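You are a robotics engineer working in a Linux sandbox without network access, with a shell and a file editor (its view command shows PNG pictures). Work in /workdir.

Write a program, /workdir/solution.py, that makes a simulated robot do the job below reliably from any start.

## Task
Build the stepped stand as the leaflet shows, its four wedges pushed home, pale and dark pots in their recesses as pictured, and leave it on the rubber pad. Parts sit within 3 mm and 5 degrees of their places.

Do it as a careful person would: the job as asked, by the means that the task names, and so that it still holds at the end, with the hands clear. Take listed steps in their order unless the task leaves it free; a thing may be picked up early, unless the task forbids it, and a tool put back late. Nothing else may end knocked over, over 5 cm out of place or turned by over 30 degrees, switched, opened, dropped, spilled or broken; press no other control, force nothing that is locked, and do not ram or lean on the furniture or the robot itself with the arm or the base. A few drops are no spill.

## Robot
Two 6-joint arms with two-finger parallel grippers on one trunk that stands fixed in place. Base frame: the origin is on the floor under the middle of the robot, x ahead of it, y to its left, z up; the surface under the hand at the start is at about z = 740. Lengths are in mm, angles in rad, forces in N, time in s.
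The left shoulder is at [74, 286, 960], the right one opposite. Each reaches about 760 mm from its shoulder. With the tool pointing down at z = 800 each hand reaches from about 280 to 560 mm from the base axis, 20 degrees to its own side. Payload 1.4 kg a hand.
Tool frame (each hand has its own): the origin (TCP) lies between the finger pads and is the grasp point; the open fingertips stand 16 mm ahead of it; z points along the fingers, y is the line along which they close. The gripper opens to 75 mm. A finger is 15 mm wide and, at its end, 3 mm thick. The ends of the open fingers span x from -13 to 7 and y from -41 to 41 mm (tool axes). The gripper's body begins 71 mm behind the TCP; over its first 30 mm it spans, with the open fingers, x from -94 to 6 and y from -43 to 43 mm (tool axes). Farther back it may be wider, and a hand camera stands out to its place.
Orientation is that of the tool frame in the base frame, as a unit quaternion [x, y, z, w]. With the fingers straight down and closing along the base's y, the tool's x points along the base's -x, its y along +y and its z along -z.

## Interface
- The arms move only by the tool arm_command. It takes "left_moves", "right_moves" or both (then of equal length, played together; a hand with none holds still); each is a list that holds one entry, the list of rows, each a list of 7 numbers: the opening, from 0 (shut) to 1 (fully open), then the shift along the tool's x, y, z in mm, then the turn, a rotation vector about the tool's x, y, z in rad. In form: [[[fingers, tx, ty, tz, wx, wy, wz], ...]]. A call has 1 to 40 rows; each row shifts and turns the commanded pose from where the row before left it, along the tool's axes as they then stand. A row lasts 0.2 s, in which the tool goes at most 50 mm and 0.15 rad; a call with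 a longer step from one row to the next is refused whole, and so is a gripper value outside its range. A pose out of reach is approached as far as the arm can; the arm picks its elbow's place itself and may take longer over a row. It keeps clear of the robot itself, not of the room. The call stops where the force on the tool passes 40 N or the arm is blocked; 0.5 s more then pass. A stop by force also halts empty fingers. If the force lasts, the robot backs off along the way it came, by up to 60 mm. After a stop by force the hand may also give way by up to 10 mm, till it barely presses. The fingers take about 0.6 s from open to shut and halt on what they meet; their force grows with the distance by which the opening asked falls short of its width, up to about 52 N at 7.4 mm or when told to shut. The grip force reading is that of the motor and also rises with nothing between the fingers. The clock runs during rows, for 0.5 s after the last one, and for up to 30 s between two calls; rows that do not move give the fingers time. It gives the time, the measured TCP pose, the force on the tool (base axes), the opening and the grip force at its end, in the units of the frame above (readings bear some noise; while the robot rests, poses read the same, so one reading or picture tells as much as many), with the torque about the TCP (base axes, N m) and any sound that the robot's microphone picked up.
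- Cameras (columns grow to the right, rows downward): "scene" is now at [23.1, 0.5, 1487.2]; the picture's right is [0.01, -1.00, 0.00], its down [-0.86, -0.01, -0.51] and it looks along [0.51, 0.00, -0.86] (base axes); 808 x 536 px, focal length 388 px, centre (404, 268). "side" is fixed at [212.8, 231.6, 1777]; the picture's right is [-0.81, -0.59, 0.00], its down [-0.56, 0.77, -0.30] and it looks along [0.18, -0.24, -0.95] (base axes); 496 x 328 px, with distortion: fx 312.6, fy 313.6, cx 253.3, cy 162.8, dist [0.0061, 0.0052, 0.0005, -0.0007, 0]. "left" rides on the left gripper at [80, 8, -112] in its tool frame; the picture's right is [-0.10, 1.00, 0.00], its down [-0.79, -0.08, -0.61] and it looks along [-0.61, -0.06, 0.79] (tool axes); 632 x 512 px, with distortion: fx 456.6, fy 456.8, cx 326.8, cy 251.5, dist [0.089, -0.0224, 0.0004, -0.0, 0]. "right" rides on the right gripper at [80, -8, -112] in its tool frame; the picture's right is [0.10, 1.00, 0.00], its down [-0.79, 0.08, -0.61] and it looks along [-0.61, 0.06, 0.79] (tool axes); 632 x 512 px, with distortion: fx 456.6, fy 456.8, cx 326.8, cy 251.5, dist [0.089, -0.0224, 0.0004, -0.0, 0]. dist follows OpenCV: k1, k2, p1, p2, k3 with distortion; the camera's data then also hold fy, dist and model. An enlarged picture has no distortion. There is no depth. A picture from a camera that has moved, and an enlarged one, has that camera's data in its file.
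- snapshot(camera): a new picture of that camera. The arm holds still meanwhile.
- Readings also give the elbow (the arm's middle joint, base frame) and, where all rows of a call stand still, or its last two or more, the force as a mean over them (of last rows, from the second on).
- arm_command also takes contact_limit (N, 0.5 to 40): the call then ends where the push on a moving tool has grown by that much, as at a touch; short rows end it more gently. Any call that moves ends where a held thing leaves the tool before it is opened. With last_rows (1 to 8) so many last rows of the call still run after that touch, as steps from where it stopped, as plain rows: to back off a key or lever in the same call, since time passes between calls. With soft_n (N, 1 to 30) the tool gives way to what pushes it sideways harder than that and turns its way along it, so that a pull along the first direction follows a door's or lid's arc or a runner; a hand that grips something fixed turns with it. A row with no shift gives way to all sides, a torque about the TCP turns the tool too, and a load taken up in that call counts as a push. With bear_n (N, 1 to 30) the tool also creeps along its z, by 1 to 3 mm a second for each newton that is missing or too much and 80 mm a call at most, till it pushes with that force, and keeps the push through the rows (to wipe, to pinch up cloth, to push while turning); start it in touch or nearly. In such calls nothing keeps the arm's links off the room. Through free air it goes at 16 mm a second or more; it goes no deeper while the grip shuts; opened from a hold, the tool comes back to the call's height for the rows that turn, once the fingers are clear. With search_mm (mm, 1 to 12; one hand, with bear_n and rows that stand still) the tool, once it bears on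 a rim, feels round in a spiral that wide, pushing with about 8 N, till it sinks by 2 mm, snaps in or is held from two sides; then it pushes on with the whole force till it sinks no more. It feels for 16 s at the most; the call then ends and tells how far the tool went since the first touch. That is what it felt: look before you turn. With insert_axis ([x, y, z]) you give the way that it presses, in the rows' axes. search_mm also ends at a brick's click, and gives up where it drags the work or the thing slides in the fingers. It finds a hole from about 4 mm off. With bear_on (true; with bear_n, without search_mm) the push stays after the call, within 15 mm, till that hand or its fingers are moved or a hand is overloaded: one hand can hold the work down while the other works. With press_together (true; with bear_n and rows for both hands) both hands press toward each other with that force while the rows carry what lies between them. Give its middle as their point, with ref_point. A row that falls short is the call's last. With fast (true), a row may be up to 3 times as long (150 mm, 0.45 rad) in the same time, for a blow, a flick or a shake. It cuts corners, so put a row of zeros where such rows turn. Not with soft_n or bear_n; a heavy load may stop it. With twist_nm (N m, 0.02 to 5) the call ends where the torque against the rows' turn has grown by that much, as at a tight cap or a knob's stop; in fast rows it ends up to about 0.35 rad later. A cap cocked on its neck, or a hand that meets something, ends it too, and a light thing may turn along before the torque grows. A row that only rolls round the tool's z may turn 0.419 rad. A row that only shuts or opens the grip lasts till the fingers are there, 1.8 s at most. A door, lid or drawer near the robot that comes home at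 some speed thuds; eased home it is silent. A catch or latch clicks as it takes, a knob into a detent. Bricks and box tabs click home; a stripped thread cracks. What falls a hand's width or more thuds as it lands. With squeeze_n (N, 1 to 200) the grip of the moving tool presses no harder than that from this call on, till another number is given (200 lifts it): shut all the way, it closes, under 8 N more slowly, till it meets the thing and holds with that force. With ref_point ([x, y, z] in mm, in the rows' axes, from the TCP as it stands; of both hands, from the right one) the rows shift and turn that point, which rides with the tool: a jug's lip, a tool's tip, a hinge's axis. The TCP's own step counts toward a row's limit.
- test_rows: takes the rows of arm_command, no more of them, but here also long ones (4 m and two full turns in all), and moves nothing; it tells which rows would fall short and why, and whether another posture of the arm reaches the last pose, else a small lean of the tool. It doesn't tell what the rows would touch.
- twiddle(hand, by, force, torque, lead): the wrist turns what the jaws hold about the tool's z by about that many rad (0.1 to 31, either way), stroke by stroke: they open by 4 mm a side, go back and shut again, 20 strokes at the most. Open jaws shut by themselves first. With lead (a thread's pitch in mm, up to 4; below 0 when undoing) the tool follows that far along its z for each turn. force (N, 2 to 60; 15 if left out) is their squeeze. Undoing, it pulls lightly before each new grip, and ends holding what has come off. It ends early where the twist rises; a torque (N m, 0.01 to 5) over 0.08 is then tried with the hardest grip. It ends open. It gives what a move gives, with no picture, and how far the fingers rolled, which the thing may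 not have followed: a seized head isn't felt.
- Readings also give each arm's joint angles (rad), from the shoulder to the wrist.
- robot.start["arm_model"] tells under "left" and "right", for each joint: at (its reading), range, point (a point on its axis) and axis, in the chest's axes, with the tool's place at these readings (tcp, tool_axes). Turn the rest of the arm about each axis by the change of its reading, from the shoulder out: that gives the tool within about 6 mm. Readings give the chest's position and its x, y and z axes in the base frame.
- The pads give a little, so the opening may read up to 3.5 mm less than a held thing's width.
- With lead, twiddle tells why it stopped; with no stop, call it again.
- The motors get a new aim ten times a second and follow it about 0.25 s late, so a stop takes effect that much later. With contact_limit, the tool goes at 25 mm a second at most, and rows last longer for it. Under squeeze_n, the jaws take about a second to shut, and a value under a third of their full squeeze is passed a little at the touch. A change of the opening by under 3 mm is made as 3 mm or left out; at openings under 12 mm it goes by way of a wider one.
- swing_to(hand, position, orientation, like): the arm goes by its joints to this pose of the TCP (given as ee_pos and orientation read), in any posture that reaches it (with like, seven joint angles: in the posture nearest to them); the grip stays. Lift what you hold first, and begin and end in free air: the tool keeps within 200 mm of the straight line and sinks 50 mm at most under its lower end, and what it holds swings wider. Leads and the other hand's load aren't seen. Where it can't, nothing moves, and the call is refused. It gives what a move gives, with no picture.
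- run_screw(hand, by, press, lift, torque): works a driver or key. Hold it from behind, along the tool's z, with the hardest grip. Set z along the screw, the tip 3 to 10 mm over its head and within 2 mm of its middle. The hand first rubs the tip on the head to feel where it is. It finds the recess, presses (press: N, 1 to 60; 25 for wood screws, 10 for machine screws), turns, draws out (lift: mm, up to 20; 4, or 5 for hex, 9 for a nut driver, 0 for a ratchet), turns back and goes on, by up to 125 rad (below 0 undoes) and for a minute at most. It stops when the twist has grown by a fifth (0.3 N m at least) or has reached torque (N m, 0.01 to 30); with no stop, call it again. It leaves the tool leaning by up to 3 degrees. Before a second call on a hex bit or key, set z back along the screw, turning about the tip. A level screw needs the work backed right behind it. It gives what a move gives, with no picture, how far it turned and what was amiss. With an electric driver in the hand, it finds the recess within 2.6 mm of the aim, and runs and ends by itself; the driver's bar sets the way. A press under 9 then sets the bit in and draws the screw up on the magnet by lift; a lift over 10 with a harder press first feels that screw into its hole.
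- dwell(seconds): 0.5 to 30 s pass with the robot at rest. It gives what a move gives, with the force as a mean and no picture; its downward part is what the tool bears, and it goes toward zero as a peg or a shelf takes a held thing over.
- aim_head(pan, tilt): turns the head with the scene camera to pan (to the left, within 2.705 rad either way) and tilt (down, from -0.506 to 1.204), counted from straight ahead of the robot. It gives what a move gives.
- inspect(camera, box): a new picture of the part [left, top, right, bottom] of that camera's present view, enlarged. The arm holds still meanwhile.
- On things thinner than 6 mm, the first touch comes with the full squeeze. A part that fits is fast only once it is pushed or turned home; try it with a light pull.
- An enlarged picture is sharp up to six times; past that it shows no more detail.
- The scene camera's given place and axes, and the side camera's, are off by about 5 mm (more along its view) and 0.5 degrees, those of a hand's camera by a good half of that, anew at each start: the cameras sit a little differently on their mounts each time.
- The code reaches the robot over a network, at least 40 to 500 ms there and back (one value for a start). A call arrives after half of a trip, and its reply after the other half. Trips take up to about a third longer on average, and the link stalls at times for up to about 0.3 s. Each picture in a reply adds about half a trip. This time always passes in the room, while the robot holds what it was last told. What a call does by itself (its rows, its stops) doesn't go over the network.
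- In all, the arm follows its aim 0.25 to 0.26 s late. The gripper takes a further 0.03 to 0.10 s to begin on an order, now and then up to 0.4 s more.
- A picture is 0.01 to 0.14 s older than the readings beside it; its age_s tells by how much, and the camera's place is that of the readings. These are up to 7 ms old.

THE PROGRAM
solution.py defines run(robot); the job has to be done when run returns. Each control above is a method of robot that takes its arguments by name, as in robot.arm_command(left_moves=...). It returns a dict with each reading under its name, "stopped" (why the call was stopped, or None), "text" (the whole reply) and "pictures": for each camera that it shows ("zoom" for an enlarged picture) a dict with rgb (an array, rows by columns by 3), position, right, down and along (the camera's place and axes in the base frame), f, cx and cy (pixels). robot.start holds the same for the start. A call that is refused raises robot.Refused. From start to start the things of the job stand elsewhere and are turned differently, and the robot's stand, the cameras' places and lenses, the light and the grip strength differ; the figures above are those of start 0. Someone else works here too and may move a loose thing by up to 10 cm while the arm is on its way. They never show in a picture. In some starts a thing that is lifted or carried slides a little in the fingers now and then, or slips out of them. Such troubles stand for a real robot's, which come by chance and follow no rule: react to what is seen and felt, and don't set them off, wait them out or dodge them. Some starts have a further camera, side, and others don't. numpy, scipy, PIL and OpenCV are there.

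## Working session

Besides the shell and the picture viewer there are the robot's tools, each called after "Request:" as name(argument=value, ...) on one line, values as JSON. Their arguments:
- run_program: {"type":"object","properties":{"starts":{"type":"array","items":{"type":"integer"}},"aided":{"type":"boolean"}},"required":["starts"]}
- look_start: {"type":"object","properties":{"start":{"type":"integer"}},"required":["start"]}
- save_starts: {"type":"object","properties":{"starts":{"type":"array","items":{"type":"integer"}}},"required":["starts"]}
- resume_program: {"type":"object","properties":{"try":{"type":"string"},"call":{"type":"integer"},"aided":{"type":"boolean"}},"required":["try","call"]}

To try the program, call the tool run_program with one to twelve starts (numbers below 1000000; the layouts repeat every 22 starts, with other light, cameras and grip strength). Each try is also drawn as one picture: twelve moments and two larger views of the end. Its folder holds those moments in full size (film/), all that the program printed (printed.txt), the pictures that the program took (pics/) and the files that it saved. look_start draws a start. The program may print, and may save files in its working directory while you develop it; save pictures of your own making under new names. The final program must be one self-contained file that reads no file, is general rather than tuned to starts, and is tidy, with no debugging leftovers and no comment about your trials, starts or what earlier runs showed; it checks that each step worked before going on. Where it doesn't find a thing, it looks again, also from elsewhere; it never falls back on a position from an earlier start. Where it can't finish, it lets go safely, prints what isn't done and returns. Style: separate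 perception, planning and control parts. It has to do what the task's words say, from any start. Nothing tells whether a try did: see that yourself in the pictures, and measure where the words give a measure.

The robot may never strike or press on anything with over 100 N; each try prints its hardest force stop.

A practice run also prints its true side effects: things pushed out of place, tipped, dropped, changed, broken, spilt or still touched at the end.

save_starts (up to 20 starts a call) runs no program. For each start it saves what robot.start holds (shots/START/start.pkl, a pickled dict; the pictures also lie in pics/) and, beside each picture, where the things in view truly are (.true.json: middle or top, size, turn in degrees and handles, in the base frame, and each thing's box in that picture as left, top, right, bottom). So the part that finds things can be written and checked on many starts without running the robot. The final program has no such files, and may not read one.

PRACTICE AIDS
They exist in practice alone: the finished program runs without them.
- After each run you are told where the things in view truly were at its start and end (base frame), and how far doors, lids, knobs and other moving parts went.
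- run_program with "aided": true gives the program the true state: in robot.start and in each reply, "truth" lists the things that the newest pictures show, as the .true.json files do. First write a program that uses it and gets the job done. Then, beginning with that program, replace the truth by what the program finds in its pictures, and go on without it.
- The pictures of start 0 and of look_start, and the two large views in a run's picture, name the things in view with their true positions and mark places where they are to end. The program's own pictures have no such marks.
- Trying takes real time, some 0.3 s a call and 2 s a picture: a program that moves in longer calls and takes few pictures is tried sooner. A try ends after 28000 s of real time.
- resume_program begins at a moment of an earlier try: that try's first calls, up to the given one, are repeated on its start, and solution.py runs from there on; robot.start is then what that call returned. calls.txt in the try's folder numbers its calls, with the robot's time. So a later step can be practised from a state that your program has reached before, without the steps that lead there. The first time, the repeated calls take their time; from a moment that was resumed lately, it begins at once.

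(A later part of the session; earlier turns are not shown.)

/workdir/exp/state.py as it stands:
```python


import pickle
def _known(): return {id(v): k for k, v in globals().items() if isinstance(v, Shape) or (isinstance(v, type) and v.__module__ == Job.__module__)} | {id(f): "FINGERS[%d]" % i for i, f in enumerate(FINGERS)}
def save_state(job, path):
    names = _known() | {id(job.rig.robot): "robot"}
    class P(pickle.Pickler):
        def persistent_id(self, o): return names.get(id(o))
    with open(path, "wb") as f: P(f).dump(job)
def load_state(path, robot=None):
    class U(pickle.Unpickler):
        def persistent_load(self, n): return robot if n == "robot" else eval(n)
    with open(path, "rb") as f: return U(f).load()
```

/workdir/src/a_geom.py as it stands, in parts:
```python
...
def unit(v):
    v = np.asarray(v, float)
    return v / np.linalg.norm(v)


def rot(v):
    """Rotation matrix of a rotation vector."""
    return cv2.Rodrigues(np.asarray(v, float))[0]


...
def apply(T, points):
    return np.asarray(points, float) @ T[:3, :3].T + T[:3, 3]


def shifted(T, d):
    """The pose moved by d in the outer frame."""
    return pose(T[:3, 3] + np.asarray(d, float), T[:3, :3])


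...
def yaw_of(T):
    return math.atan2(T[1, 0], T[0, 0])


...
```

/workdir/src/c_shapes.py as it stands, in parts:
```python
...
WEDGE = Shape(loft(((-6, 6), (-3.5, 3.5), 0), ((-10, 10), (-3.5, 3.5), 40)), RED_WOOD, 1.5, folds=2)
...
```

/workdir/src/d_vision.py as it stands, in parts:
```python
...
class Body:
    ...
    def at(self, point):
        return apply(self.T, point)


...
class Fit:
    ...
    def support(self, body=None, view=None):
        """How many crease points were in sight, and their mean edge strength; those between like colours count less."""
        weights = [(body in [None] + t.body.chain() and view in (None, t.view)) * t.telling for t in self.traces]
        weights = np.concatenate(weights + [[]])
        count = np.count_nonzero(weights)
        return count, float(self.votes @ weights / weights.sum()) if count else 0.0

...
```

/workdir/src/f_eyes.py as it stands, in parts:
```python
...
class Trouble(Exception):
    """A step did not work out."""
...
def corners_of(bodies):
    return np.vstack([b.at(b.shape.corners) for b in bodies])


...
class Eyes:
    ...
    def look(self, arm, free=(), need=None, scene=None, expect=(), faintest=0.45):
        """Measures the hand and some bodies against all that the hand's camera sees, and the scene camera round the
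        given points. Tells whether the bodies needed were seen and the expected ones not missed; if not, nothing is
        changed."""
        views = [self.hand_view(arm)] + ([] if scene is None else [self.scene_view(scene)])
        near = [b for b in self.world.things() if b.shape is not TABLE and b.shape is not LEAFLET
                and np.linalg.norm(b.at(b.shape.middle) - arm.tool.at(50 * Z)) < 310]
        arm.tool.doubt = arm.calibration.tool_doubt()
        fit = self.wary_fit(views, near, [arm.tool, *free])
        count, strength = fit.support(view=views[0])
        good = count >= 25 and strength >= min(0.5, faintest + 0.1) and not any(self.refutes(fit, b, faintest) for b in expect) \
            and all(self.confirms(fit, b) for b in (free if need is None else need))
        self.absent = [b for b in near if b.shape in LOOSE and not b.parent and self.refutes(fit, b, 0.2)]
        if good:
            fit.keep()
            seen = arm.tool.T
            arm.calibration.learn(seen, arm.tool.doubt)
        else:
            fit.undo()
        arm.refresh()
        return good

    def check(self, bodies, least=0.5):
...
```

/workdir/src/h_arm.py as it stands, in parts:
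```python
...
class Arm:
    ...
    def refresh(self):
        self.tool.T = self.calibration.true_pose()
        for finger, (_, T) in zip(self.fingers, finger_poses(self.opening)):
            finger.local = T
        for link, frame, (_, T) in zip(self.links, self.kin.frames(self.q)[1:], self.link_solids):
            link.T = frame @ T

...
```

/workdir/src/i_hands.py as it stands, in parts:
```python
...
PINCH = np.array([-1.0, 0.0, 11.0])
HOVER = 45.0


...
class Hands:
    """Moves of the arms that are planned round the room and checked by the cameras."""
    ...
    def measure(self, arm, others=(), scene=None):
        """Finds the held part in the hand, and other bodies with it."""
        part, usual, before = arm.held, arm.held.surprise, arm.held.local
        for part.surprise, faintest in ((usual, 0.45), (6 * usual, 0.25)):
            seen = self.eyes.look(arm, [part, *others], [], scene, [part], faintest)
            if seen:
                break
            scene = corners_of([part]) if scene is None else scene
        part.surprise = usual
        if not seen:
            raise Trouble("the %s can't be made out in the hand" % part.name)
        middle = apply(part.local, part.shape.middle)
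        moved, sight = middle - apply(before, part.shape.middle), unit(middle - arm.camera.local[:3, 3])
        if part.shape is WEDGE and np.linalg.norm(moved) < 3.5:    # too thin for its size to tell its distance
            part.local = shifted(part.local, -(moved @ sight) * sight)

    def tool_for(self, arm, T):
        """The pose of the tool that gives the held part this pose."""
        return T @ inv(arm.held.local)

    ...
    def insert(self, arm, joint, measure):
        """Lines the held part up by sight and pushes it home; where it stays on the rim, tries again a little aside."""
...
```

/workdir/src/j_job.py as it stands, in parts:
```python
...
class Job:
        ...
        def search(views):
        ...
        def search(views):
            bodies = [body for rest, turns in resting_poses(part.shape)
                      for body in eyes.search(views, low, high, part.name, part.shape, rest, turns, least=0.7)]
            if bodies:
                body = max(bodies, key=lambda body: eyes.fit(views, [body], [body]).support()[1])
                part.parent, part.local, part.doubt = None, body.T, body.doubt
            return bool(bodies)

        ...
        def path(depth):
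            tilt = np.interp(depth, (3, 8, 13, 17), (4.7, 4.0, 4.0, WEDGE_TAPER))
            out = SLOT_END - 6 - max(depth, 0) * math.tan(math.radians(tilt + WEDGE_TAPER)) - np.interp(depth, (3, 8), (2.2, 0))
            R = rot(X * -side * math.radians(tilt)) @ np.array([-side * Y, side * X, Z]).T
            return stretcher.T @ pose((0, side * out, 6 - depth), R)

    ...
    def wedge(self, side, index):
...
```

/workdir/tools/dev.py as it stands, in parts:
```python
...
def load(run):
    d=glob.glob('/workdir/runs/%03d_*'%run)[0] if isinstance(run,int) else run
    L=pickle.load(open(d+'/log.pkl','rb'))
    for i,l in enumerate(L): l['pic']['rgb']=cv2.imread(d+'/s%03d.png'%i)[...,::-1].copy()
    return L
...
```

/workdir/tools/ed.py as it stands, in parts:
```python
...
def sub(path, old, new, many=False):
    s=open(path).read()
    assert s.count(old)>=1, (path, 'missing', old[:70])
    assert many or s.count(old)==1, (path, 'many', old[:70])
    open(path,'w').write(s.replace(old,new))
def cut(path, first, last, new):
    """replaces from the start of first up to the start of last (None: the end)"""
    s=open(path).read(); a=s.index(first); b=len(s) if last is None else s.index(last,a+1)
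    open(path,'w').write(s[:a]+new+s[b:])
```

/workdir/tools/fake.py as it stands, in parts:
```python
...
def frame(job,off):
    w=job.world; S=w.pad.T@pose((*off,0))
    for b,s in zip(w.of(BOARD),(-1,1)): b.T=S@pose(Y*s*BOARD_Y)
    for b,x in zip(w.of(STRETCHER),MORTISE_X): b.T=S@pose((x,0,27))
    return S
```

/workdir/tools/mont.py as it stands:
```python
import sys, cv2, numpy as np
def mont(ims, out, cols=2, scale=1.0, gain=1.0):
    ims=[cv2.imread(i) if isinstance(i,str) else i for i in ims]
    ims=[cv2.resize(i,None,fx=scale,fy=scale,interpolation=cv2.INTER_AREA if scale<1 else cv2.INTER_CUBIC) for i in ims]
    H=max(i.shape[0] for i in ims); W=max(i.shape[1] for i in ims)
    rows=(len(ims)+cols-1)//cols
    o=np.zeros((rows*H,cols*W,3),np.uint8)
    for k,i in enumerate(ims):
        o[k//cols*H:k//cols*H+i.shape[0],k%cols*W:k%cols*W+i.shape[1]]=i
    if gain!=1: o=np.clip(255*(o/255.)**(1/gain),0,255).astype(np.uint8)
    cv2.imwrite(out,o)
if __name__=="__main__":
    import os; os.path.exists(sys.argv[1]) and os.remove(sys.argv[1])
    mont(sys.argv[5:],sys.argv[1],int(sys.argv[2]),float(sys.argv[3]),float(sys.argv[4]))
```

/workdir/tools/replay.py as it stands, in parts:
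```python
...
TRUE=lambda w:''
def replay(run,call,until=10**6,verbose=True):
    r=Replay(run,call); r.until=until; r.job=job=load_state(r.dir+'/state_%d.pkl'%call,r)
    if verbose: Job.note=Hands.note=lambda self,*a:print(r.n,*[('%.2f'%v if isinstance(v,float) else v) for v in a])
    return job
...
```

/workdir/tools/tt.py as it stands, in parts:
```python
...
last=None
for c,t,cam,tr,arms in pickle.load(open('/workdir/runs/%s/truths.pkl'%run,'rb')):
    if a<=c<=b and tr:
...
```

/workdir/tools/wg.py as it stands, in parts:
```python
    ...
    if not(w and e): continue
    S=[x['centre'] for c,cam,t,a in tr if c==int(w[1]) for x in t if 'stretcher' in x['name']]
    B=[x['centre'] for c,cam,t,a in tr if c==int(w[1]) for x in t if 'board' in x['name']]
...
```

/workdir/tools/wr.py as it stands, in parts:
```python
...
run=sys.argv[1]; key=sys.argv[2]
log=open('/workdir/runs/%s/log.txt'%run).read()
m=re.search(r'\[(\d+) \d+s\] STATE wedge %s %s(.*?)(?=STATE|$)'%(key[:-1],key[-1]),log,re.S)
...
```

```bash
cd /workdir && python3 - <<'E'
exec(open('/workdir/tools/ed.py').read())
sub(F,"""        given points. Tells whether the bodies needed were seen and the expected ones not missed; if not, nothing is
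        changed.\"\"\"""","""        given points. Gives the fit if the bodies needed were seen and the expected ones not missed; if not, nothing is
        changed.\"\"\"""")
sub(F,"""        arm.refresh()
        return good
""","""        arm.refresh()
        return fit if good else None
""")
cut(I,'''        """Finds the held part in the hand, and other bodies with it."""''','''    def tool_for(self, arm, T):''','''        """Finds the held part in the hand, and other bodies with it. A wedge is too thin for its size to tell its distance
        from the hand's camera; only the scene camera can."""
        part, usual, before = arm.held, arm.held.surprise, arm.held.local
        sight = unit(apply(before, part.shape.middle) - arm.camera.local[:3, 3])
        if part.shape is WEDGE and scene is not None:
            way = np.r_[sight @ before[:3, :3], 0, 0, 0]
            part.doubt = part.doubt + WIDE * np.outer(way, way)
        for part.surprise, faintest in ((usual, 0.45), (6 * usual, 0.25)):
            fit = self.eyes.look(arm, [part, *others], [], scene, [part], faintest)
            if fit:
                break
            scene = corners_of([part]) if scene is None else scene
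        part.surprise = usual
        if not fit:
            raise Trouble("the %s can't be made out in the hand" % part.name)
        moved = apply(part.local - before, part.shape.middle)
        self.side = [fit.support(part, view) for view in fit.views[1:]]
        if part.shape is WEDGE and np.linalg.norm(moved) < 3.5 + WIDE / 2 and not any(n >= LEAST and s > 0.6 for n, s in self.side):
            part.local = shifted(part.local, -(moved @ sight) * sight)

''')
sub(I,"HOVER = 45.0","HOVER = 45.0\nWIDE, LEAST = 2.0, 15")
E
grep -n "def cut" -A5 tools/ed.py; grep -n "def apply" -A3 src/a_geom.py; grep -n "def tool_for" -B6 -A3 src/i_hands.py | head -30; cat tools/dev.py | head -20
```

```text
7:def cut(path, first, last, new):
8-    """replaces from the start of first up to the start of last (None: the end)"""
9-    s=open(path).read(); a=s.index(first); b=len(s) if last is None else s.index(last,a+1)
10-    open(path,'w').write(s[:a]+new+s[b:])
44:def apply(T, points):
45-    return np.asarray(points, float) @ T[:3, :3].T + T[:3, 3]
46-
47-
180-            raise Trouble("the %s can't be made out in the hand" % part.name)
181-        moved = apply(part.local - before, part.shape.middle)
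182-        self.side = [fit.support(part, view) for view in fit.views[1:]]
183-        if part.shape is WEDGE and np.linalg.norm(moved) < 3.5 + WIDE / 2 and not any(n >= LEAST and s > 0.6 for n, s in self.side):
184-            part.local = shifted(part.local, -(moved @ sight) * sight)
185-
186:    def tool_for(self, arm, T):
187-        """The pose of the tool that gives the held part this pose."""
188-        return T @ inv(arm.held.local)
189-
import glob, pickle, time, json, sys
for _f in sorted(glob.glob('/workdir/src/*.py')): exec(compile(open(_f).read(), _f, 'exec'))
from mont import mont
np.set_printoptions(precision=2, suppress=True, linewidth=200)
def camT(p):
    R=np.array([p['right'],p['down'],p['along']]).T
    u,_,vt=np.linalg.svd(R); return pose(p['position'],u@vt)
def load(run):
    d=glob.glob('/workdir/runs/%03d_*'%run)[0] if isinstance(run,int) else run
    L=pickle.load(open(d+'/log.pkl','rb'))
    for i,l in enumerate(L): l['pic']['rgb']=cv2.imread(d+'/s%03d.png'%i)[...,::-1].copy()
    return L
def draw(fit, view, scale=1.0, gain=1.3):
    im=np.clip(255*(view.rgb[...,::-1]/255.)**(1/gain),0,255).astype(np.uint8)
    im=cv2.resize(im,None,fx=scale,fy=scale,interpolation=cv2.INTER_CUBIC); k=0
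    for t in fit.traces:
        v=fit.votes[k:k+len(t)]; k+=len(t)
        if t.view is not view: continue
        for p,s in zip(view.project(t.body.at(t.local))[0],v):
            c=(0,255,0) if s>0.5 else (0,255,255) if s>0.2 else (0,0,255)
```

```bash
cd /workdir/tools && cat > we.py <<'E'
"""we.py WIDE LEAST RUNS: replays the wedge steps; error of the held wedge's estimated centre against the stretcher"""
from replay import *
import dev,re
dev.WIDE,dev.LEAST=float(sys.argv[1]),int(sys.argv[2]); res=[]
_m=Hands.measure
for s in sys.argv[3:]:
    run='049_start'+s; log=open('/workdir/runs/%s/log.txt'%run).read()
    T={c:t if isinstance(t,list) else t['things'] for c,_,cam,t,a in pickle.load(open('/workdir/runs/%s/truths.pkl'%run,'rb')) if t}
    for m in re.finditer(r'\[(\d+) \d+s\] STATE wedge (-?1) (\d)(.*?)(?=\] STATE|$)',log,re.S):
        side,index=int(m[2]),int(m[3]); cs=[int(c) for c in re.findall(r'\[(\d+) \d+s\] NOTE (?:line|driven)',m[4])]
        first=int(re.search(r'\[(\d+) \d+s\] NOTE driven',m[4])[1]); lastline=max(c for c in cs if c<first)
        job=replay(run,int(m[1]),min(cs[-1],first+60),False); r=job.rig.robot; rows={}
        def measure(self,arm,*a,**k):
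            _m(self,arm,*a,**k); tr=T.get(r.n-1,[])+T.get(r.n,[])
            ss=[x for x in tr if 'stretcher' in x['name']]; ws=[x for x in tr if x['name']=='wedge']
            if r.n in cs and ss and ws:
                st=(max if index else min)(ss,key=lambda x:x['centre'][0]); R=rot(Z*np.radians(st['yaw']%180-90))
                w=min(ws,key=lambda x:np.linalg.norm(np.array(x['centre'])-st['centre']-Y*100*side))
                S=job.frame[2+index].T; est=(arm.held.at((0,0,20.5))-S[:3,3])@rot(Z*yaw_of(S))
                e=(np.subtract(w['centre'],st['centre'])@R-est)*(1,side,1); rows[r.n]=(e,self.side)
        Hands.measure=measure
        try: job.wedge(side,index)
        except (End,Trouble,AttributeError): pass
        if rows:
            k=max([c for c in rows if c<=lastline] or [min(rows)]); res.append((s,side,index,rows[k][0],rows[max(rows)][0],rows[k][1]))
pickle.dump(res,open('/tmp/we_%s_%s.pkl'%tuple(sys.argv[1:3]),'wb'))
E
(OMP_NUM_THREADS=1 python3 we.py 0 9999 38 39 44 45 48 49 50 54 55 69 80 59 > /tmp/we0.txt 2>&1 &) ; OMP_NUM_THREADS=1 timeout 570 python3 we.py 2 15 38 39 44 45 48 49 50 54 55 69 80 59 2>&1 | tail -5; ls /tmp/we_*; cat /tmp/we0.txt | tail -3
```

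```text
       ~~~~~~~~~^^^^^^^^^^^^^^^^^^^^^^^^^^^^^^^^^^^^^
  File "/workdir/src/i_hands.py", line 245, in seat
    self.note("driven", joint.depth(part), TRUE(part.name))
                                           ^^^^
NameError: name 'TRUE' is not defined. Did you mean: 'True'?ls: cannot access '/tmp/we_*': No such file or directory
```

```bash
cd /workdir/tools && pkill -f we.py; sed -i 's/^dev.WIDE,dev.LEAST=/dev.TRUE=TRUE; dev.P6=lambda T:0\ndev.WIDE,dev.LEAST=/' we.py && cat > wes.py <<'E'
import pickle,sys,numpy as np
np.set_printoptions(precision=1,suppress=True,linewidth=200)
for f in sys.argv[1:]:
    res=pickle.load(open('/tmp/we_%s.pkl'%f,'rb')); print(f)
    for key in ((-1,0),(1,0),(-1,1),(1,1)):
        R=[r for r in res if r[1:3]==key and np.abs(r[3]).max()<8]; a=np.array([r[3] for r in R]); b=np.array([r[4] for r in R])
        print(key,'line mean',a.mean(0),'sd',a.std(0),'out',a[:,1],'| end z',b[:,2],'| pts',[r[5][0][0] if r[5] else 0 for r in R])
E
(OMP_NUM_THREADS=1 python3 we.py 0 9999 38 39 44 45 48 49 50 54 55 69 80 59 > /tmp/we0.txt 2>&1 &) ; OMP_NUM_THREADS=1 python3 we.py 2 15 38 39 44 45 48 49 50 54 55 69 80 59 2>&1 | tail -5; sleep 15; cat /tmp/we0.txt | tail -3; python3 wes.py 0_9999 2_15
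```

```text
0_9999
(-1, 0) line mean [-0.1 -0.7 -1.7] sd [0.4 0.4 0.3] out [-0.8 -0.  -0.2 -0.4 -0.1 -0.5 -0.9 -1.5 -1.  -1.1 -0.6 -1. ] | end z [-0.5 -1.6 -2.8 -1.5 -1.3 -1.8 -1.2 -1.6 -2.  -3.3 -1.2 -2.3] | pts [np.int64(38), np.int64(44), np.int64(33), np.int64(42), np.int64(51), np.int64(44), np.int64(38), np.int64(40), np.int64(37), np.int64(38), np.int64(41), np.int64(19)]/workdir/tools/wes.py:7: RuntimeWarning: Mean of empty slice.
  print(key,'line mean',a.mean(0),'sd',a.std(0),'out',a[:,1],'| end z',b[:,2],'| pts',[r[5][0][0] if r[5] else 0 for r in R])
numpy/_core/_methods.py:144: RuntimeWarning: invalid value encountered in scalar divide
  ret = ret.dtype.type(ret / rcount)
numpy/_core/_methods.py:222: RuntimeWarning: Degrees of freedom <= 0 for slice
  ret = _var(a, axis=axis, dtype=dtype, out=out, ddof=ddof,
numpy/_core/_methods.py:180: RuntimeWarning: invalid value encountered in divide
  arrmean = um.true_divide(arrmean, div, out=arrmean,
numpy/_core/_methods.py:214: RuntimeWarning: invalid value encountered in scalar divide
  ret = ret.dtype.type(ret / rcount)
Traceback (most recent call last):
  File "/workdir/tools/wes.py", line 7, in <module>
    print(key,'line mean',a.mean(0),'sd',a.std(0),'out',a[:,1],'| end z',b[:,2],'| pts',[r[5][0][0] if r[5] else 0 for r in R])
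                                                        ~^^^^^
IndexError: too many indices for array: array is 1-dimensional, but 2 were indexed
```

```bash
cd /workdir/tools && cat > /tmp/dbg.py <<'E'
import sys; sys.path.insert(0,'/workdir/tools')
from replay import *
import dev,re,traceback
dev.TRUE=TRUE; dev.P6=lambda T:0
log=open('/workdir/runs/049_start38/log.txt').read()
c=int(re.search(r'\[(\d+) \d+s\] STATE wedge 1 0',log)[1])
job=replay('049_start38',c)
try: job.wedge(1,0)
except BaseException: print(c,job.rig.robot.n,traceback.format_exc()[-700:])
E
python3 /tmp/dbg.py 2>&1 | tail -16 | cut -c1-160; sed -n '/STATE wedge 1 0/,$p' ../runs/049_start38/log.txt | grep -vE "fit |took|route|> (choose|watch)" | head -14 | cut -c1-100
```

```text
403 drive 6.00 5.69 [-2.3 -0.1 -0. ] [-1.6  0.4 -0.2] [0.5 1.8 6.5]
404 drive 9.00 7.24 [-3.4 -0.2 -0. ] [-1.6 -0.2 -0. ] [0.8 0.2 9.3]
405 drive 13.50 11.11 [-6.5  3.8 -0. ] [-2.5 -0.9 -0.6] [ 1.8 -2.1  9.3]
406 drive 13.50 11.85 [-6.8  3.7 -0. ] [-2.2 -0.4 -0.4] [ 1.5 -1.7  9.4]
407 drive 14.50 12.40 [-6.9  4.4 -0. ] [-1.7 -0.4 -0.2] [ 1.6 -1.2  9.9]
410 driven again 9.41 
411 drive 0.00 9.78 [-1.1 -1.9 -0. ] [ 0.7 -0.2 -0.2] [-1.3  1.7  3.5]
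412 drive 3.00 12.00 [-0.6  3.1 -0. ] [-1.1 -0.4 -0.8] [0.  0.8 8. ]
413 drive 3.00 13.97 [-0.9  2.5 -0. ] [-0.8 -0.4 -0.4] [-1.7  1.   8.4]
414 drive 6.00 17.03 [-1.   4.9 -0. ] [-2.3 -0.3 -0.6] [-0.1 -0.2  8.9]
415 drive 6.00 19.19 [-1.3  4.2 -0. ] [-1.9  0.4 -0.3] [0.1 0.8 8.8]
416 drive 6.00 19.54 [-1.7  4.3 -0. ] [-2.1  0.2 -0.3] [-0.5  0.8  7.4]
417 drive 9.00 20.49 [-3.1  4.1 -0. ] [-1.5 -0.5 -0.2] [-0.1  1.1  9.5]
418 drive 12.00 21.37 [-5.  5. -0.] [-1.2 -1.  -0.3] [ 0.8 -0.6 12. ]
421 driven 18.22 
430 left wedge <dev.Fit object at 0x7f30211c73e0> 18.51 0 
[318 495s] STATE wedge 1 0 step 11
[318 495s] > wedge  
[319 502s]   r 25 at [ 289.6 -344.6 1015.5] miss [ 0.4 -1.3 -0.5] F [-0.5 -0.6 -0.9] o 18.80
[319 502s] > review 
[321 502s] NOTE watch [398.7 -15.7 744. ] [-0. -0.  1.] [ -0.1 -87.2   0. ] [-1.1 -0.   0. ] 0.87 [-
[321 502s] > fetch left     
[321 502s] > easiest left    
[321 502s]   chose None 0.0s
[321 502s] > pass_on left wedge    
[321 502s] > nearer_arms wedge
[321 502s] > spots wedge left
[321 502s]   chose (array([-0.8,  0. , 30. ]), 'lean 56', 'merit -2.6') 0.0s
[321 502s]   chose (array([-0.8,  0. , 30. ]), 'lean 30', 'merit -0.0') 0.0s
[321 502s] > take right wedge  
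```

```bash
cd /workdir && ls && wc -l src/*.py && ls tools && ls runs 2>/dev/null | tail -20
```

```text
exp
old
pics
runs
shots
solution.py
src
start0
tools
    74 src/a_geom.py
   150 src/b_kin.py
   214 src/c_shapes.py
   280 src/d_vision.py
    61 src/e_find.py
   216 src/f_eyes.py
   157 src/g_plan.py
   202 src/h_arm.py
   313 src/i_hands.py
   832 src/j_job.py
  2499 total
T4.npy
b1.py
b2.py
b3.py
b4.py
b5.py
build.sh
bundle.py
cam7.pkl
crop.py
dev.py
dry.py
ed.py
fake.py
falls.py
flex.py
innov.py
ins.py
k1.py
k2.py
layouts.pkl
m1.py
m2.py
m3.py
mont.py
notes.sh
p1.py
p2.py
p3.py
p4.py
p5.py
p6.py
py
qs.py
rect.py
replay.py
resume.sh
scene.py
scene7.py
score.py
sg1.py
sg2.py
span.sh
sv.py
t1.py
t2.py
t3.py
t4.py
t5.py
t6.py
t7.py
t9.py
tour.pkl
tr.py
tt.py
u1.py
u2.py
u3.py
u4.py
u5.py
u6.py
u7.py
v1.py
v2.py
w0.py
w1.py
w2.py
we.py
wes.py
wg.py
wr.py
ws.py
044_start35
044_start37
044_start47
044_start58
045_start32
046_start32
047_start58
048_start58
049_start38
049_start39
049_start44
049_start45
049_start48
049_start49
049_start50
049_start54
049_start55
049_start59
049_start69
049_start80
```

```bash
cd /workdir && cat src/i_hands.py
```

```text
# ---------------------------------------------------------------- control: taking, carrying and letting go

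PINCH = np.array([-1.0, 0.0, 11.0])
HOVER = 45.0
WIDE, LEAST = 2.0, 15


class Grasp:
    """A pose of the tool in a part's frame: the fingertips pinch over a point and reach down to its level. The faces
    that they meet may slope; the hand may be tipped or turned against them, and they come round as it closes. All that
    may be given in another frame that the part bears."""

    def __init__(self, point, front, width, lean, tip=0.0, merit=0.0, spare=14.0, slope=0.0, turn=0.0, frame=np.eye(4)):
        T = hand_pose((0, 0, 0), rot(Z * math.radians(turn)) @ front, lean, slope + tip)
        self.width, self.opening, self.merit = width, min(width + spare, Arm.STROKE), merit
        self.axis, self.point = (frame @ hand_pose((0, 0, 0), front, 0, slope))[:3, 1], apply(frame, point)
        lowest = min(apply(T @ local, shape.solids[0])[:, 2].min() for shape, local in finger_poses(self.opening))
        self.T = frame @ shifted(T, np.subtract(point, (*apply(T, PINCH)[:2], lowest)))
        self.closed = turned(self.T, np.cross(self.T[:3, 1], self.axis), apply(self.T, PINCH))


class Joint:
    """How a part goes into its place."""

    def __init__(self, path, home, across, play, point=(0, 0, 0), way=-Z, push=(0, 1.5), rock=None, aside=0.0, lee=0.0,
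                 enough=1.5, tight=False):
        self.path, self.home, self.way = path, home, way    # its pose at each depth, its last depth, its direction
        self.point, self.across, self.play = point, across, play    # what enters, the tight way, play that and the other way
        self.push, self.aside = push, aside    # the forces to enter and to go home; the side to keep to meanwhile
        self.lee = lee    # a shift that leads away from the rim
        self.rock = rock    # the sideways forces, the tight and the other way, with which it may be rocked
        self.tight = tight    # whether it resists from the mouth on, as a rim does
        self.entered = min(0.5 * home, 3.0 if tight else 6.0)    # the depth that is past the rim
        self.enough = enough    # what may lack at home

    def depth(self, part):
        return (part.at(self.point) - apply(self.path(0), self.point)) @ self.way

    def miss(self, part):
        return part.at(self.point) - apply(self.path(self.depth(part)), self.point)

    def reached(self, part, slack=0.0):
        return self.depth(part) > self.home - self.enough - slack

    def seats(self, part):
        """Whether a part that has been let go sits well enough."""
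        proud = (apply(self.path(self.home), part.shape.corners) - part.at(part.shape.corners)) @ self.way
        return proud.mean() < self.enough + 1.2 and proud.max() < self.enough + 2.5 and np.linalg.norm(self.miss(part)) < 4.5


class Hands:
    """Moves of the arms that are planned round the room and checked by the cameras."""

    def __init__(self, rig, world, eyes):
        self.rig, self.world, self.eyes = rig, world, eyes

    def planner(self, arm, ignore=(), opening=None):
        return Planner(arm, self.world, [a for a in self.rig.arms if a is not arm], ignore, opening)

    def travel(self, arm, T, ignore=()):
        route = self.planner(arm, ignore).route(T)
        arm.lead = 0.5 * arm.lead
        arm.glide(route, 0.8 if arm.held else 1.0)
        arm.settle(T, 4.0)

    def carry(self, arm, place, measure):
        """Takes the held part to the pose that place() gives, and measures it before it sinks in among other things."""
        self.travel(arm, self.planner(arm).clear_above(self.tool_for(arm, place())))
        measure()
        if np.linalg.norm(gap(arm.held.T, place())[0]) > 8:
            arm.move(self.tool_for(arm, place()), 4.0)
            measure()

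    def withdraw(self, arm):
        """Stops pressing and rises clear."""
        arm.relax()
        if arm.held:
            arm.bear()
        arm.glide([self.planner(arm).clear_above(arm.tool.T)], 0.4)

    def rest_pose(self, arm):
        if arm.sign > 0:
            return hand_pose((300, 400, 1000), X, 15)
        return hand_pose((290, self.world.pad.T[1, 3] - 350, 1015), X, 15)

    def park(self, arm):
        if np.linalg.norm(gap(arm.tool.T, self.rest_pose(arm))[0]) > 30:
            self.travel(arm, self.rest_pose(arm))

    def choose(self, arm, part, grasps, later=(), ignore=(), turnable=True):
        """The best grasp that can be taken where the part is and kept at its later poses, or None. A part that looks
        the same from several sides is renamed to suit."""
        now, then = self.planner(arm, ignore), self.planner(arm, [part, *ignore])
        best, top, start = None, -np.inf, part.T
        for grasp in sorted(grasps, key=lambda g: -g.merit):
            if grasp.merit + 30 <= top:
                break
            now.opening = then.opening = grasp.opening
            kept = None
            for symmetry in part.shape.symmetries[:None if turnable else 1]:
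                ease = now.ease([shifted(start @ symmetry @ grasp.T, Z * up) for up in (3, HOVER)])
                if ease > 0 and grasp.merit + ease > top:
                    kept = then.ease([T @ grasp.closed for T in later]) if kept is None else kept
                    if kept > 0 and grasp.merit + min(ease, kept) > top:
                        best, top, part.T = grasp, grasp.merit + min(ease, kept), start @ symmetry
        return best

    def sight(self, arm, part, hidden=False):
        """Measures a part with the hand's camera, where the fingers may hide it, and makes sure that those about it have
        not been moved."""
        if not self.eyes.look(arm, [part], [] if hidden else [part], expect=[part]):
            raise Lost(part)
        for other in self.eyes.absent:
            if self.eyes.misses(self.eyes.scene_view(corners_of([other])), other):
                raise Lost(other)

    def approach(self, arm, part, grasp, doubt):
        """Sets the open fingers to a grasp, finding the part again from close by."""
        arm.order = grasp.opening
        self.travel(arm, self.planner(arm).clear_above(shifted(part.T @ grasp.T, Z * HOVER)))
        part.doubt, part.surprise = doubt, 6 * doubt
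        self.sight(arm, part, hidden=part.parent is not None)
        arm.move(shifted(part.T @ grasp.T, Z * 16), 1.5)
        part.doubt = part.doubt + 0.1 * doubt
        self.sight(arm, part, hidden=True)
        arm.move(shifted(part.T @ grasp.T, Z * 2.5), 1.5)
        arm.move(part.T @ grasp.T, 0.9, PINCH)

    def slide(self, arm, part, grasp, T, pinch):
        """Moves a flat part over the table to a pose, pinched or only with the fingertips behind it."""
        self.approach(arm, part, grasp, ON_TABLE)
        slack = T[:3, 0] * (0 if pinch else 8)
        if pinch:
            arm.set_fingers(0)
        arm.glide([shifted(T @ grasp.T, -slack)], 0.25)
        if pinch:
            arm.set_fingers(grasp.opening)
        arm.glide([T @ grasp.T, shifted(T @ grasp.T, Z * HOVER)], 0.5)
        part.T, part.doubt = T, 2 * ON_TABLE
        self.sight(arm, part)

    def take(self, arm, part, grasp, doubt=ON_TABLE):
        """Closes the fingers on a part."""
        self.approach(arm, part, grasp, doubt)
        arm.set_fingers(0)
        if not grasp.width - 4.5 < arm.opening < grasp.width + 3:
            arm.set_fingers(grasp.opening)
            arm.retreat(Z * HOVER)
            raise Trouble("the fingers have missed the %s" % part.name) if part.parent else Lost(part)
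        arm.held, arm.grip_width, arm.grasp, arm.source = part, arm.opening, grasp, part.T
        part.attach(arm.tool)
        across = part.local[:3, :3] @ grasp.axis
        part.local = turned(part.local, np.cross(across, Y * np.sign(across[1])), PINCH)
        part.local = shifted(part.local, -Y * apply(part.local, grasp.point)[1])
        part.surprise = hinged(along(spread((4, 0.5, 4), (1.2, 6, 1.2)), part.local), apply(inv(part.local), PINCH))
        part.doubt = spread(0.4, 0.6) + 0.02 * part.surprise

    def lift(self, arm, height):
        arm.bear()
        arm.glide([shifted(arm.tool.T, Z * height)], 0.4)
        self.measure(arm)

    def measure(self, arm, others=(), scene=None):
        """Finds the held part in the hand, and other bodies with it. A wedge is too thin for its size to tell its distance
        from the hand's camera; only the scene camera can."""
        part, usual, before = arm.held, arm.held.surprise, arm.held.local
        sight = unit(apply(before, part.shape.middle) - arm.camera.local[:3, 3])
        if part.shape is WEDGE and scene is not None:
            way = np.r_[sight @ before[:3, :3], 0, 0, 0]
            part.doubt = part.doubt + WIDE * np.outer(way, way)
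        for part.surprise, faintest in ((usual, 0.45), (6 * usual, 0.25)):
            fit = self.eyes.look(arm, [part, *others], [], scene, [part], faintest)
            if fit:
                break
            scene = corners_of([part]) if scene is None else scene
        part.surprise = usual
        if not fit:
            raise Trouble("the %s can't be made out in the hand" % part.name)
        moved = apply(part.local - before, part.shape.middle)
        self.side = [fit.support(part, view) for view in fit.views[1:]]
        if part.shape is WEDGE and np.linalg.norm(moved) < 3.5 + WIDE / 2 and not any(n >= LEAST and s > 0.6 for n, s in self.side):
            part.local = shifted(part.local, -(moved @ sight) * sight)

    def tool_for(self, arm, T):
        """The pose of the tool that gives the held part this pose."""
        return T @ inv(arm.held.local)

    def bring(self, arm, T, point=(0, 0, 0), within=0.8):
        """Takes the held part straight to a pose, most exactly at a point of it."""
        arm.move(self.tool_for(arm, T), within, apply(arm.held.local, point))

    def line_up(self, arm, joint, measure, offset):
        """Brings the held part to just before its opening, always the same way, so that the joints' friction repeats."""
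        for again in range(6):
            poses = [self.tool_for(arm, shifted(joint.path(depth), offset)) for depth in (-5, -5, -5, -3.8, -2.6, -1.6, -1.3, -1.3)]
            arm.play(poses)
            arm.correct(poses[-1])
            measure()
            miss, allowed = joint.miss(arm.held) - offset, 1 + 0.15 * again
            self.note("line", miss, joint.depth(arm.held))
            if (np.abs([miss @ joint.across, np.linalg.norm(miss)]) < 0.55 * allowed * np.array(joint.play)).all():
                return

    def drive(self, arm, joint, offset=0.0, vigour=1.0):
        """Slides the held part into its joint, pressing the harder the less it advances and keeping it from tilting."""
        part, force, twist = arm.held, 0.0, np.zeros(3)
        side = joint.aside * (joint.depth(part) < 0.75 * joint.home)
        for _ in range(30):
            before = joint.depth(part)
            aside = side * (force > 0) * min(1.5 * vigour ** 2 + 0.15 * force, 5)
            arm.effort = force * joint.way + aside, apply(part.local, joint.point)
            steps = (1, 2, 3, 4, 4) if force else (1.2, 2.4, 3.6, 4.8, 6, 6)
            poses = [shifted(joint.path(min(before + step, joint.home + 1)), offset) for step in steps]
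            bend = min(vigour, 1.5) * Arm.WRIST_GIVE * np.cross(arm.tool.T[:3, 2], force * joint.way)
            arm.play([self.tool_for(arm, turned(T, twist + bend, apply(T, joint.point))) for T in poses])
            depth = joint.depth(part)
            tilt = gap(part.T, joint.path(depth))[1] + bend
            twist = np.clip(0.8 * twist + 0.6 * tilt, -0.1, 0.1) * (force > 0)
            self.note("drive", force, depth, joint.miss(part), np.degrees(tilt), arm.force)
            if depth < before + 2:
                most = vigour * joint.push[int(depth > 0.3 * joint.home)]
                if force >= most:
                    break
                force = min(most, force + max(3, force / 2))
        arm.effort = None
        arm.play([self.tool_for(arm, joint.path(joint.depth(part) - 0.3 * force))] * 4)

    def rock(self, arm, joint):
        """Rocks the held part sideways, more and more, under a light push, so that what rests on a rim slips in."""
        part, rows = arm.held, np.arange(1, 41)
        ways = np.array([joint.across, np.cross(joint.way, joint.across)]) * np.c_[list(joint.rock)]
        circle = np.c_[np.cos(rows * math.pi / 7), np.sin(rows * math.pi / 7)]
        forces = 1.5 * joint.way + np.interp(rows, (0, 28, 36, 40), (0.3, 1, 1, 0))[:, None] * circle @ ways
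        arm.play([self.tool_for(arm, joint.path(min(joint.depth(part) + 2, joint.home)))] * len(rows),
                 [(force, apply(part.local, joint.point)) for force in forces])
        self.note("rocked", joint.depth(part), joint.miss(part))

    def seat(self, arm, joint, measure, offset=0.0, vigour=1.0):
        """Drives the held part in and works it on from where it sticks; tells whether it is in its joint to stay."""
        part = arm.held
        self.drive(arm, joint, offset, vigour)
        measure()
        self.note("driven", joint.depth(part), TRUE(part.name))
        for vigour in (1.45, 1.9, 2.4) if joint.tight else (1.25, 1.5):
            if joint.reached(part) or not (joint.rock or joint.tight) and joint.depth(part) < joint.entered:
                break
            if joint.rock and not (joint.tight and joint.depth(part) > joint.entered):
                self.rock(arm, joint)
            self.drive(arm, joint, 0, vigour)
            measure()
            self.note("driven again", joint.depth(part), TRUE(part.name))
        return joint.reached(part, 0.7) if joint.rock else joint.depth(part) > joint.entered

    def insert(self, arm, joint, measure):
        """Lines the held part up by sight and pushes it home; where it stays on the rim, tries again a little aside."""
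        self.bring(arm, joint.path(-5), joint.point, 2.0)
        tries = (0, 1), (0, 1.2), (1, 1.2), (-1, 1.2), (2, 1.2), (-2, 1.2), (0, 1.5), (1, 1.5), (-1, 1.5)
        for side, vigour in tries[:4 if joint.rock else None]:
            offset = 1.2 * side * joint.play[0] * joint.across + (vigour > 1) * joint.lee
            self.line_up(arm, joint, measure, offset)
            if self.seat(arm, joint, measure, offset, vigour):
                return
            self.bring(arm, joint.path(-6), joint.point, 2.5)
        raise Trouble("the %s does not go into its place" % arm.held.name)

    def set_down(self, arm, T):
        """Sets the held part on a level surface, and lets it settle between the fingers."""
        part = arm.held
        self.carry(arm, lambda: shifted(T, Z * 14), lambda: self.measure(arm))
        self.bring(arm, shifted(T, Z * 3))
        arm.load = None
        arm.glide([self.tool_for(arm, shifted(T, -Z * 2))], 0.1)
        self.let_go(arm, gently=True)
        part.T = pose((*part.T[:2, 3], T[2, 3]), rot(Z * yaw_of(part.T @ inv(T))) @ T[:3, :3])
        part.doubt = resting_doubt(T)
        self.sight(arm, part)

    def note(self, *values):
        pass

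    def let_go(self, arm, parent=None, way=Z * HOVER, gently=False):
        part = arm.held
        arm.relax()
        part.attach(parent)
        arm.held, part.surprise = None, spread(2, 2)
        if gently:
            arm.set_fingers(arm.grasp.width + 5.5)
        arm.set_fingers(arm.grasp.opening)
        arm.retreat(way)

    def lay_aside(self, arm):
        """Frees a hand. What it holds aloft goes back to where it was taken or else down onto what is below."""
        def height():
            return corners_of([arm.held])[:, 2].min() - TABLE_Z

        with contextlib.suppress(Trouble):
            if height() > 12:
                self.withdraw(arm)
                self.set_down(arm, arm.source)
        if arm.held:
            arm.sink(max(0, height() - 4))
            self.let_go(arm)

    def forget(self, arm):
        """Gives up a part that has left the hand."""
        part, arm.held = arm.held, None
        part.attach(None)
        arm.relax()
        arm.set_fingers(arm.grasp.opening)
        arm.retreat(Z * 20)
        part.T = pose((*part.T[:2, 3], TABLE_Z - part.shape.low[2]), rot(Z * yaw_of(part.T)))
```

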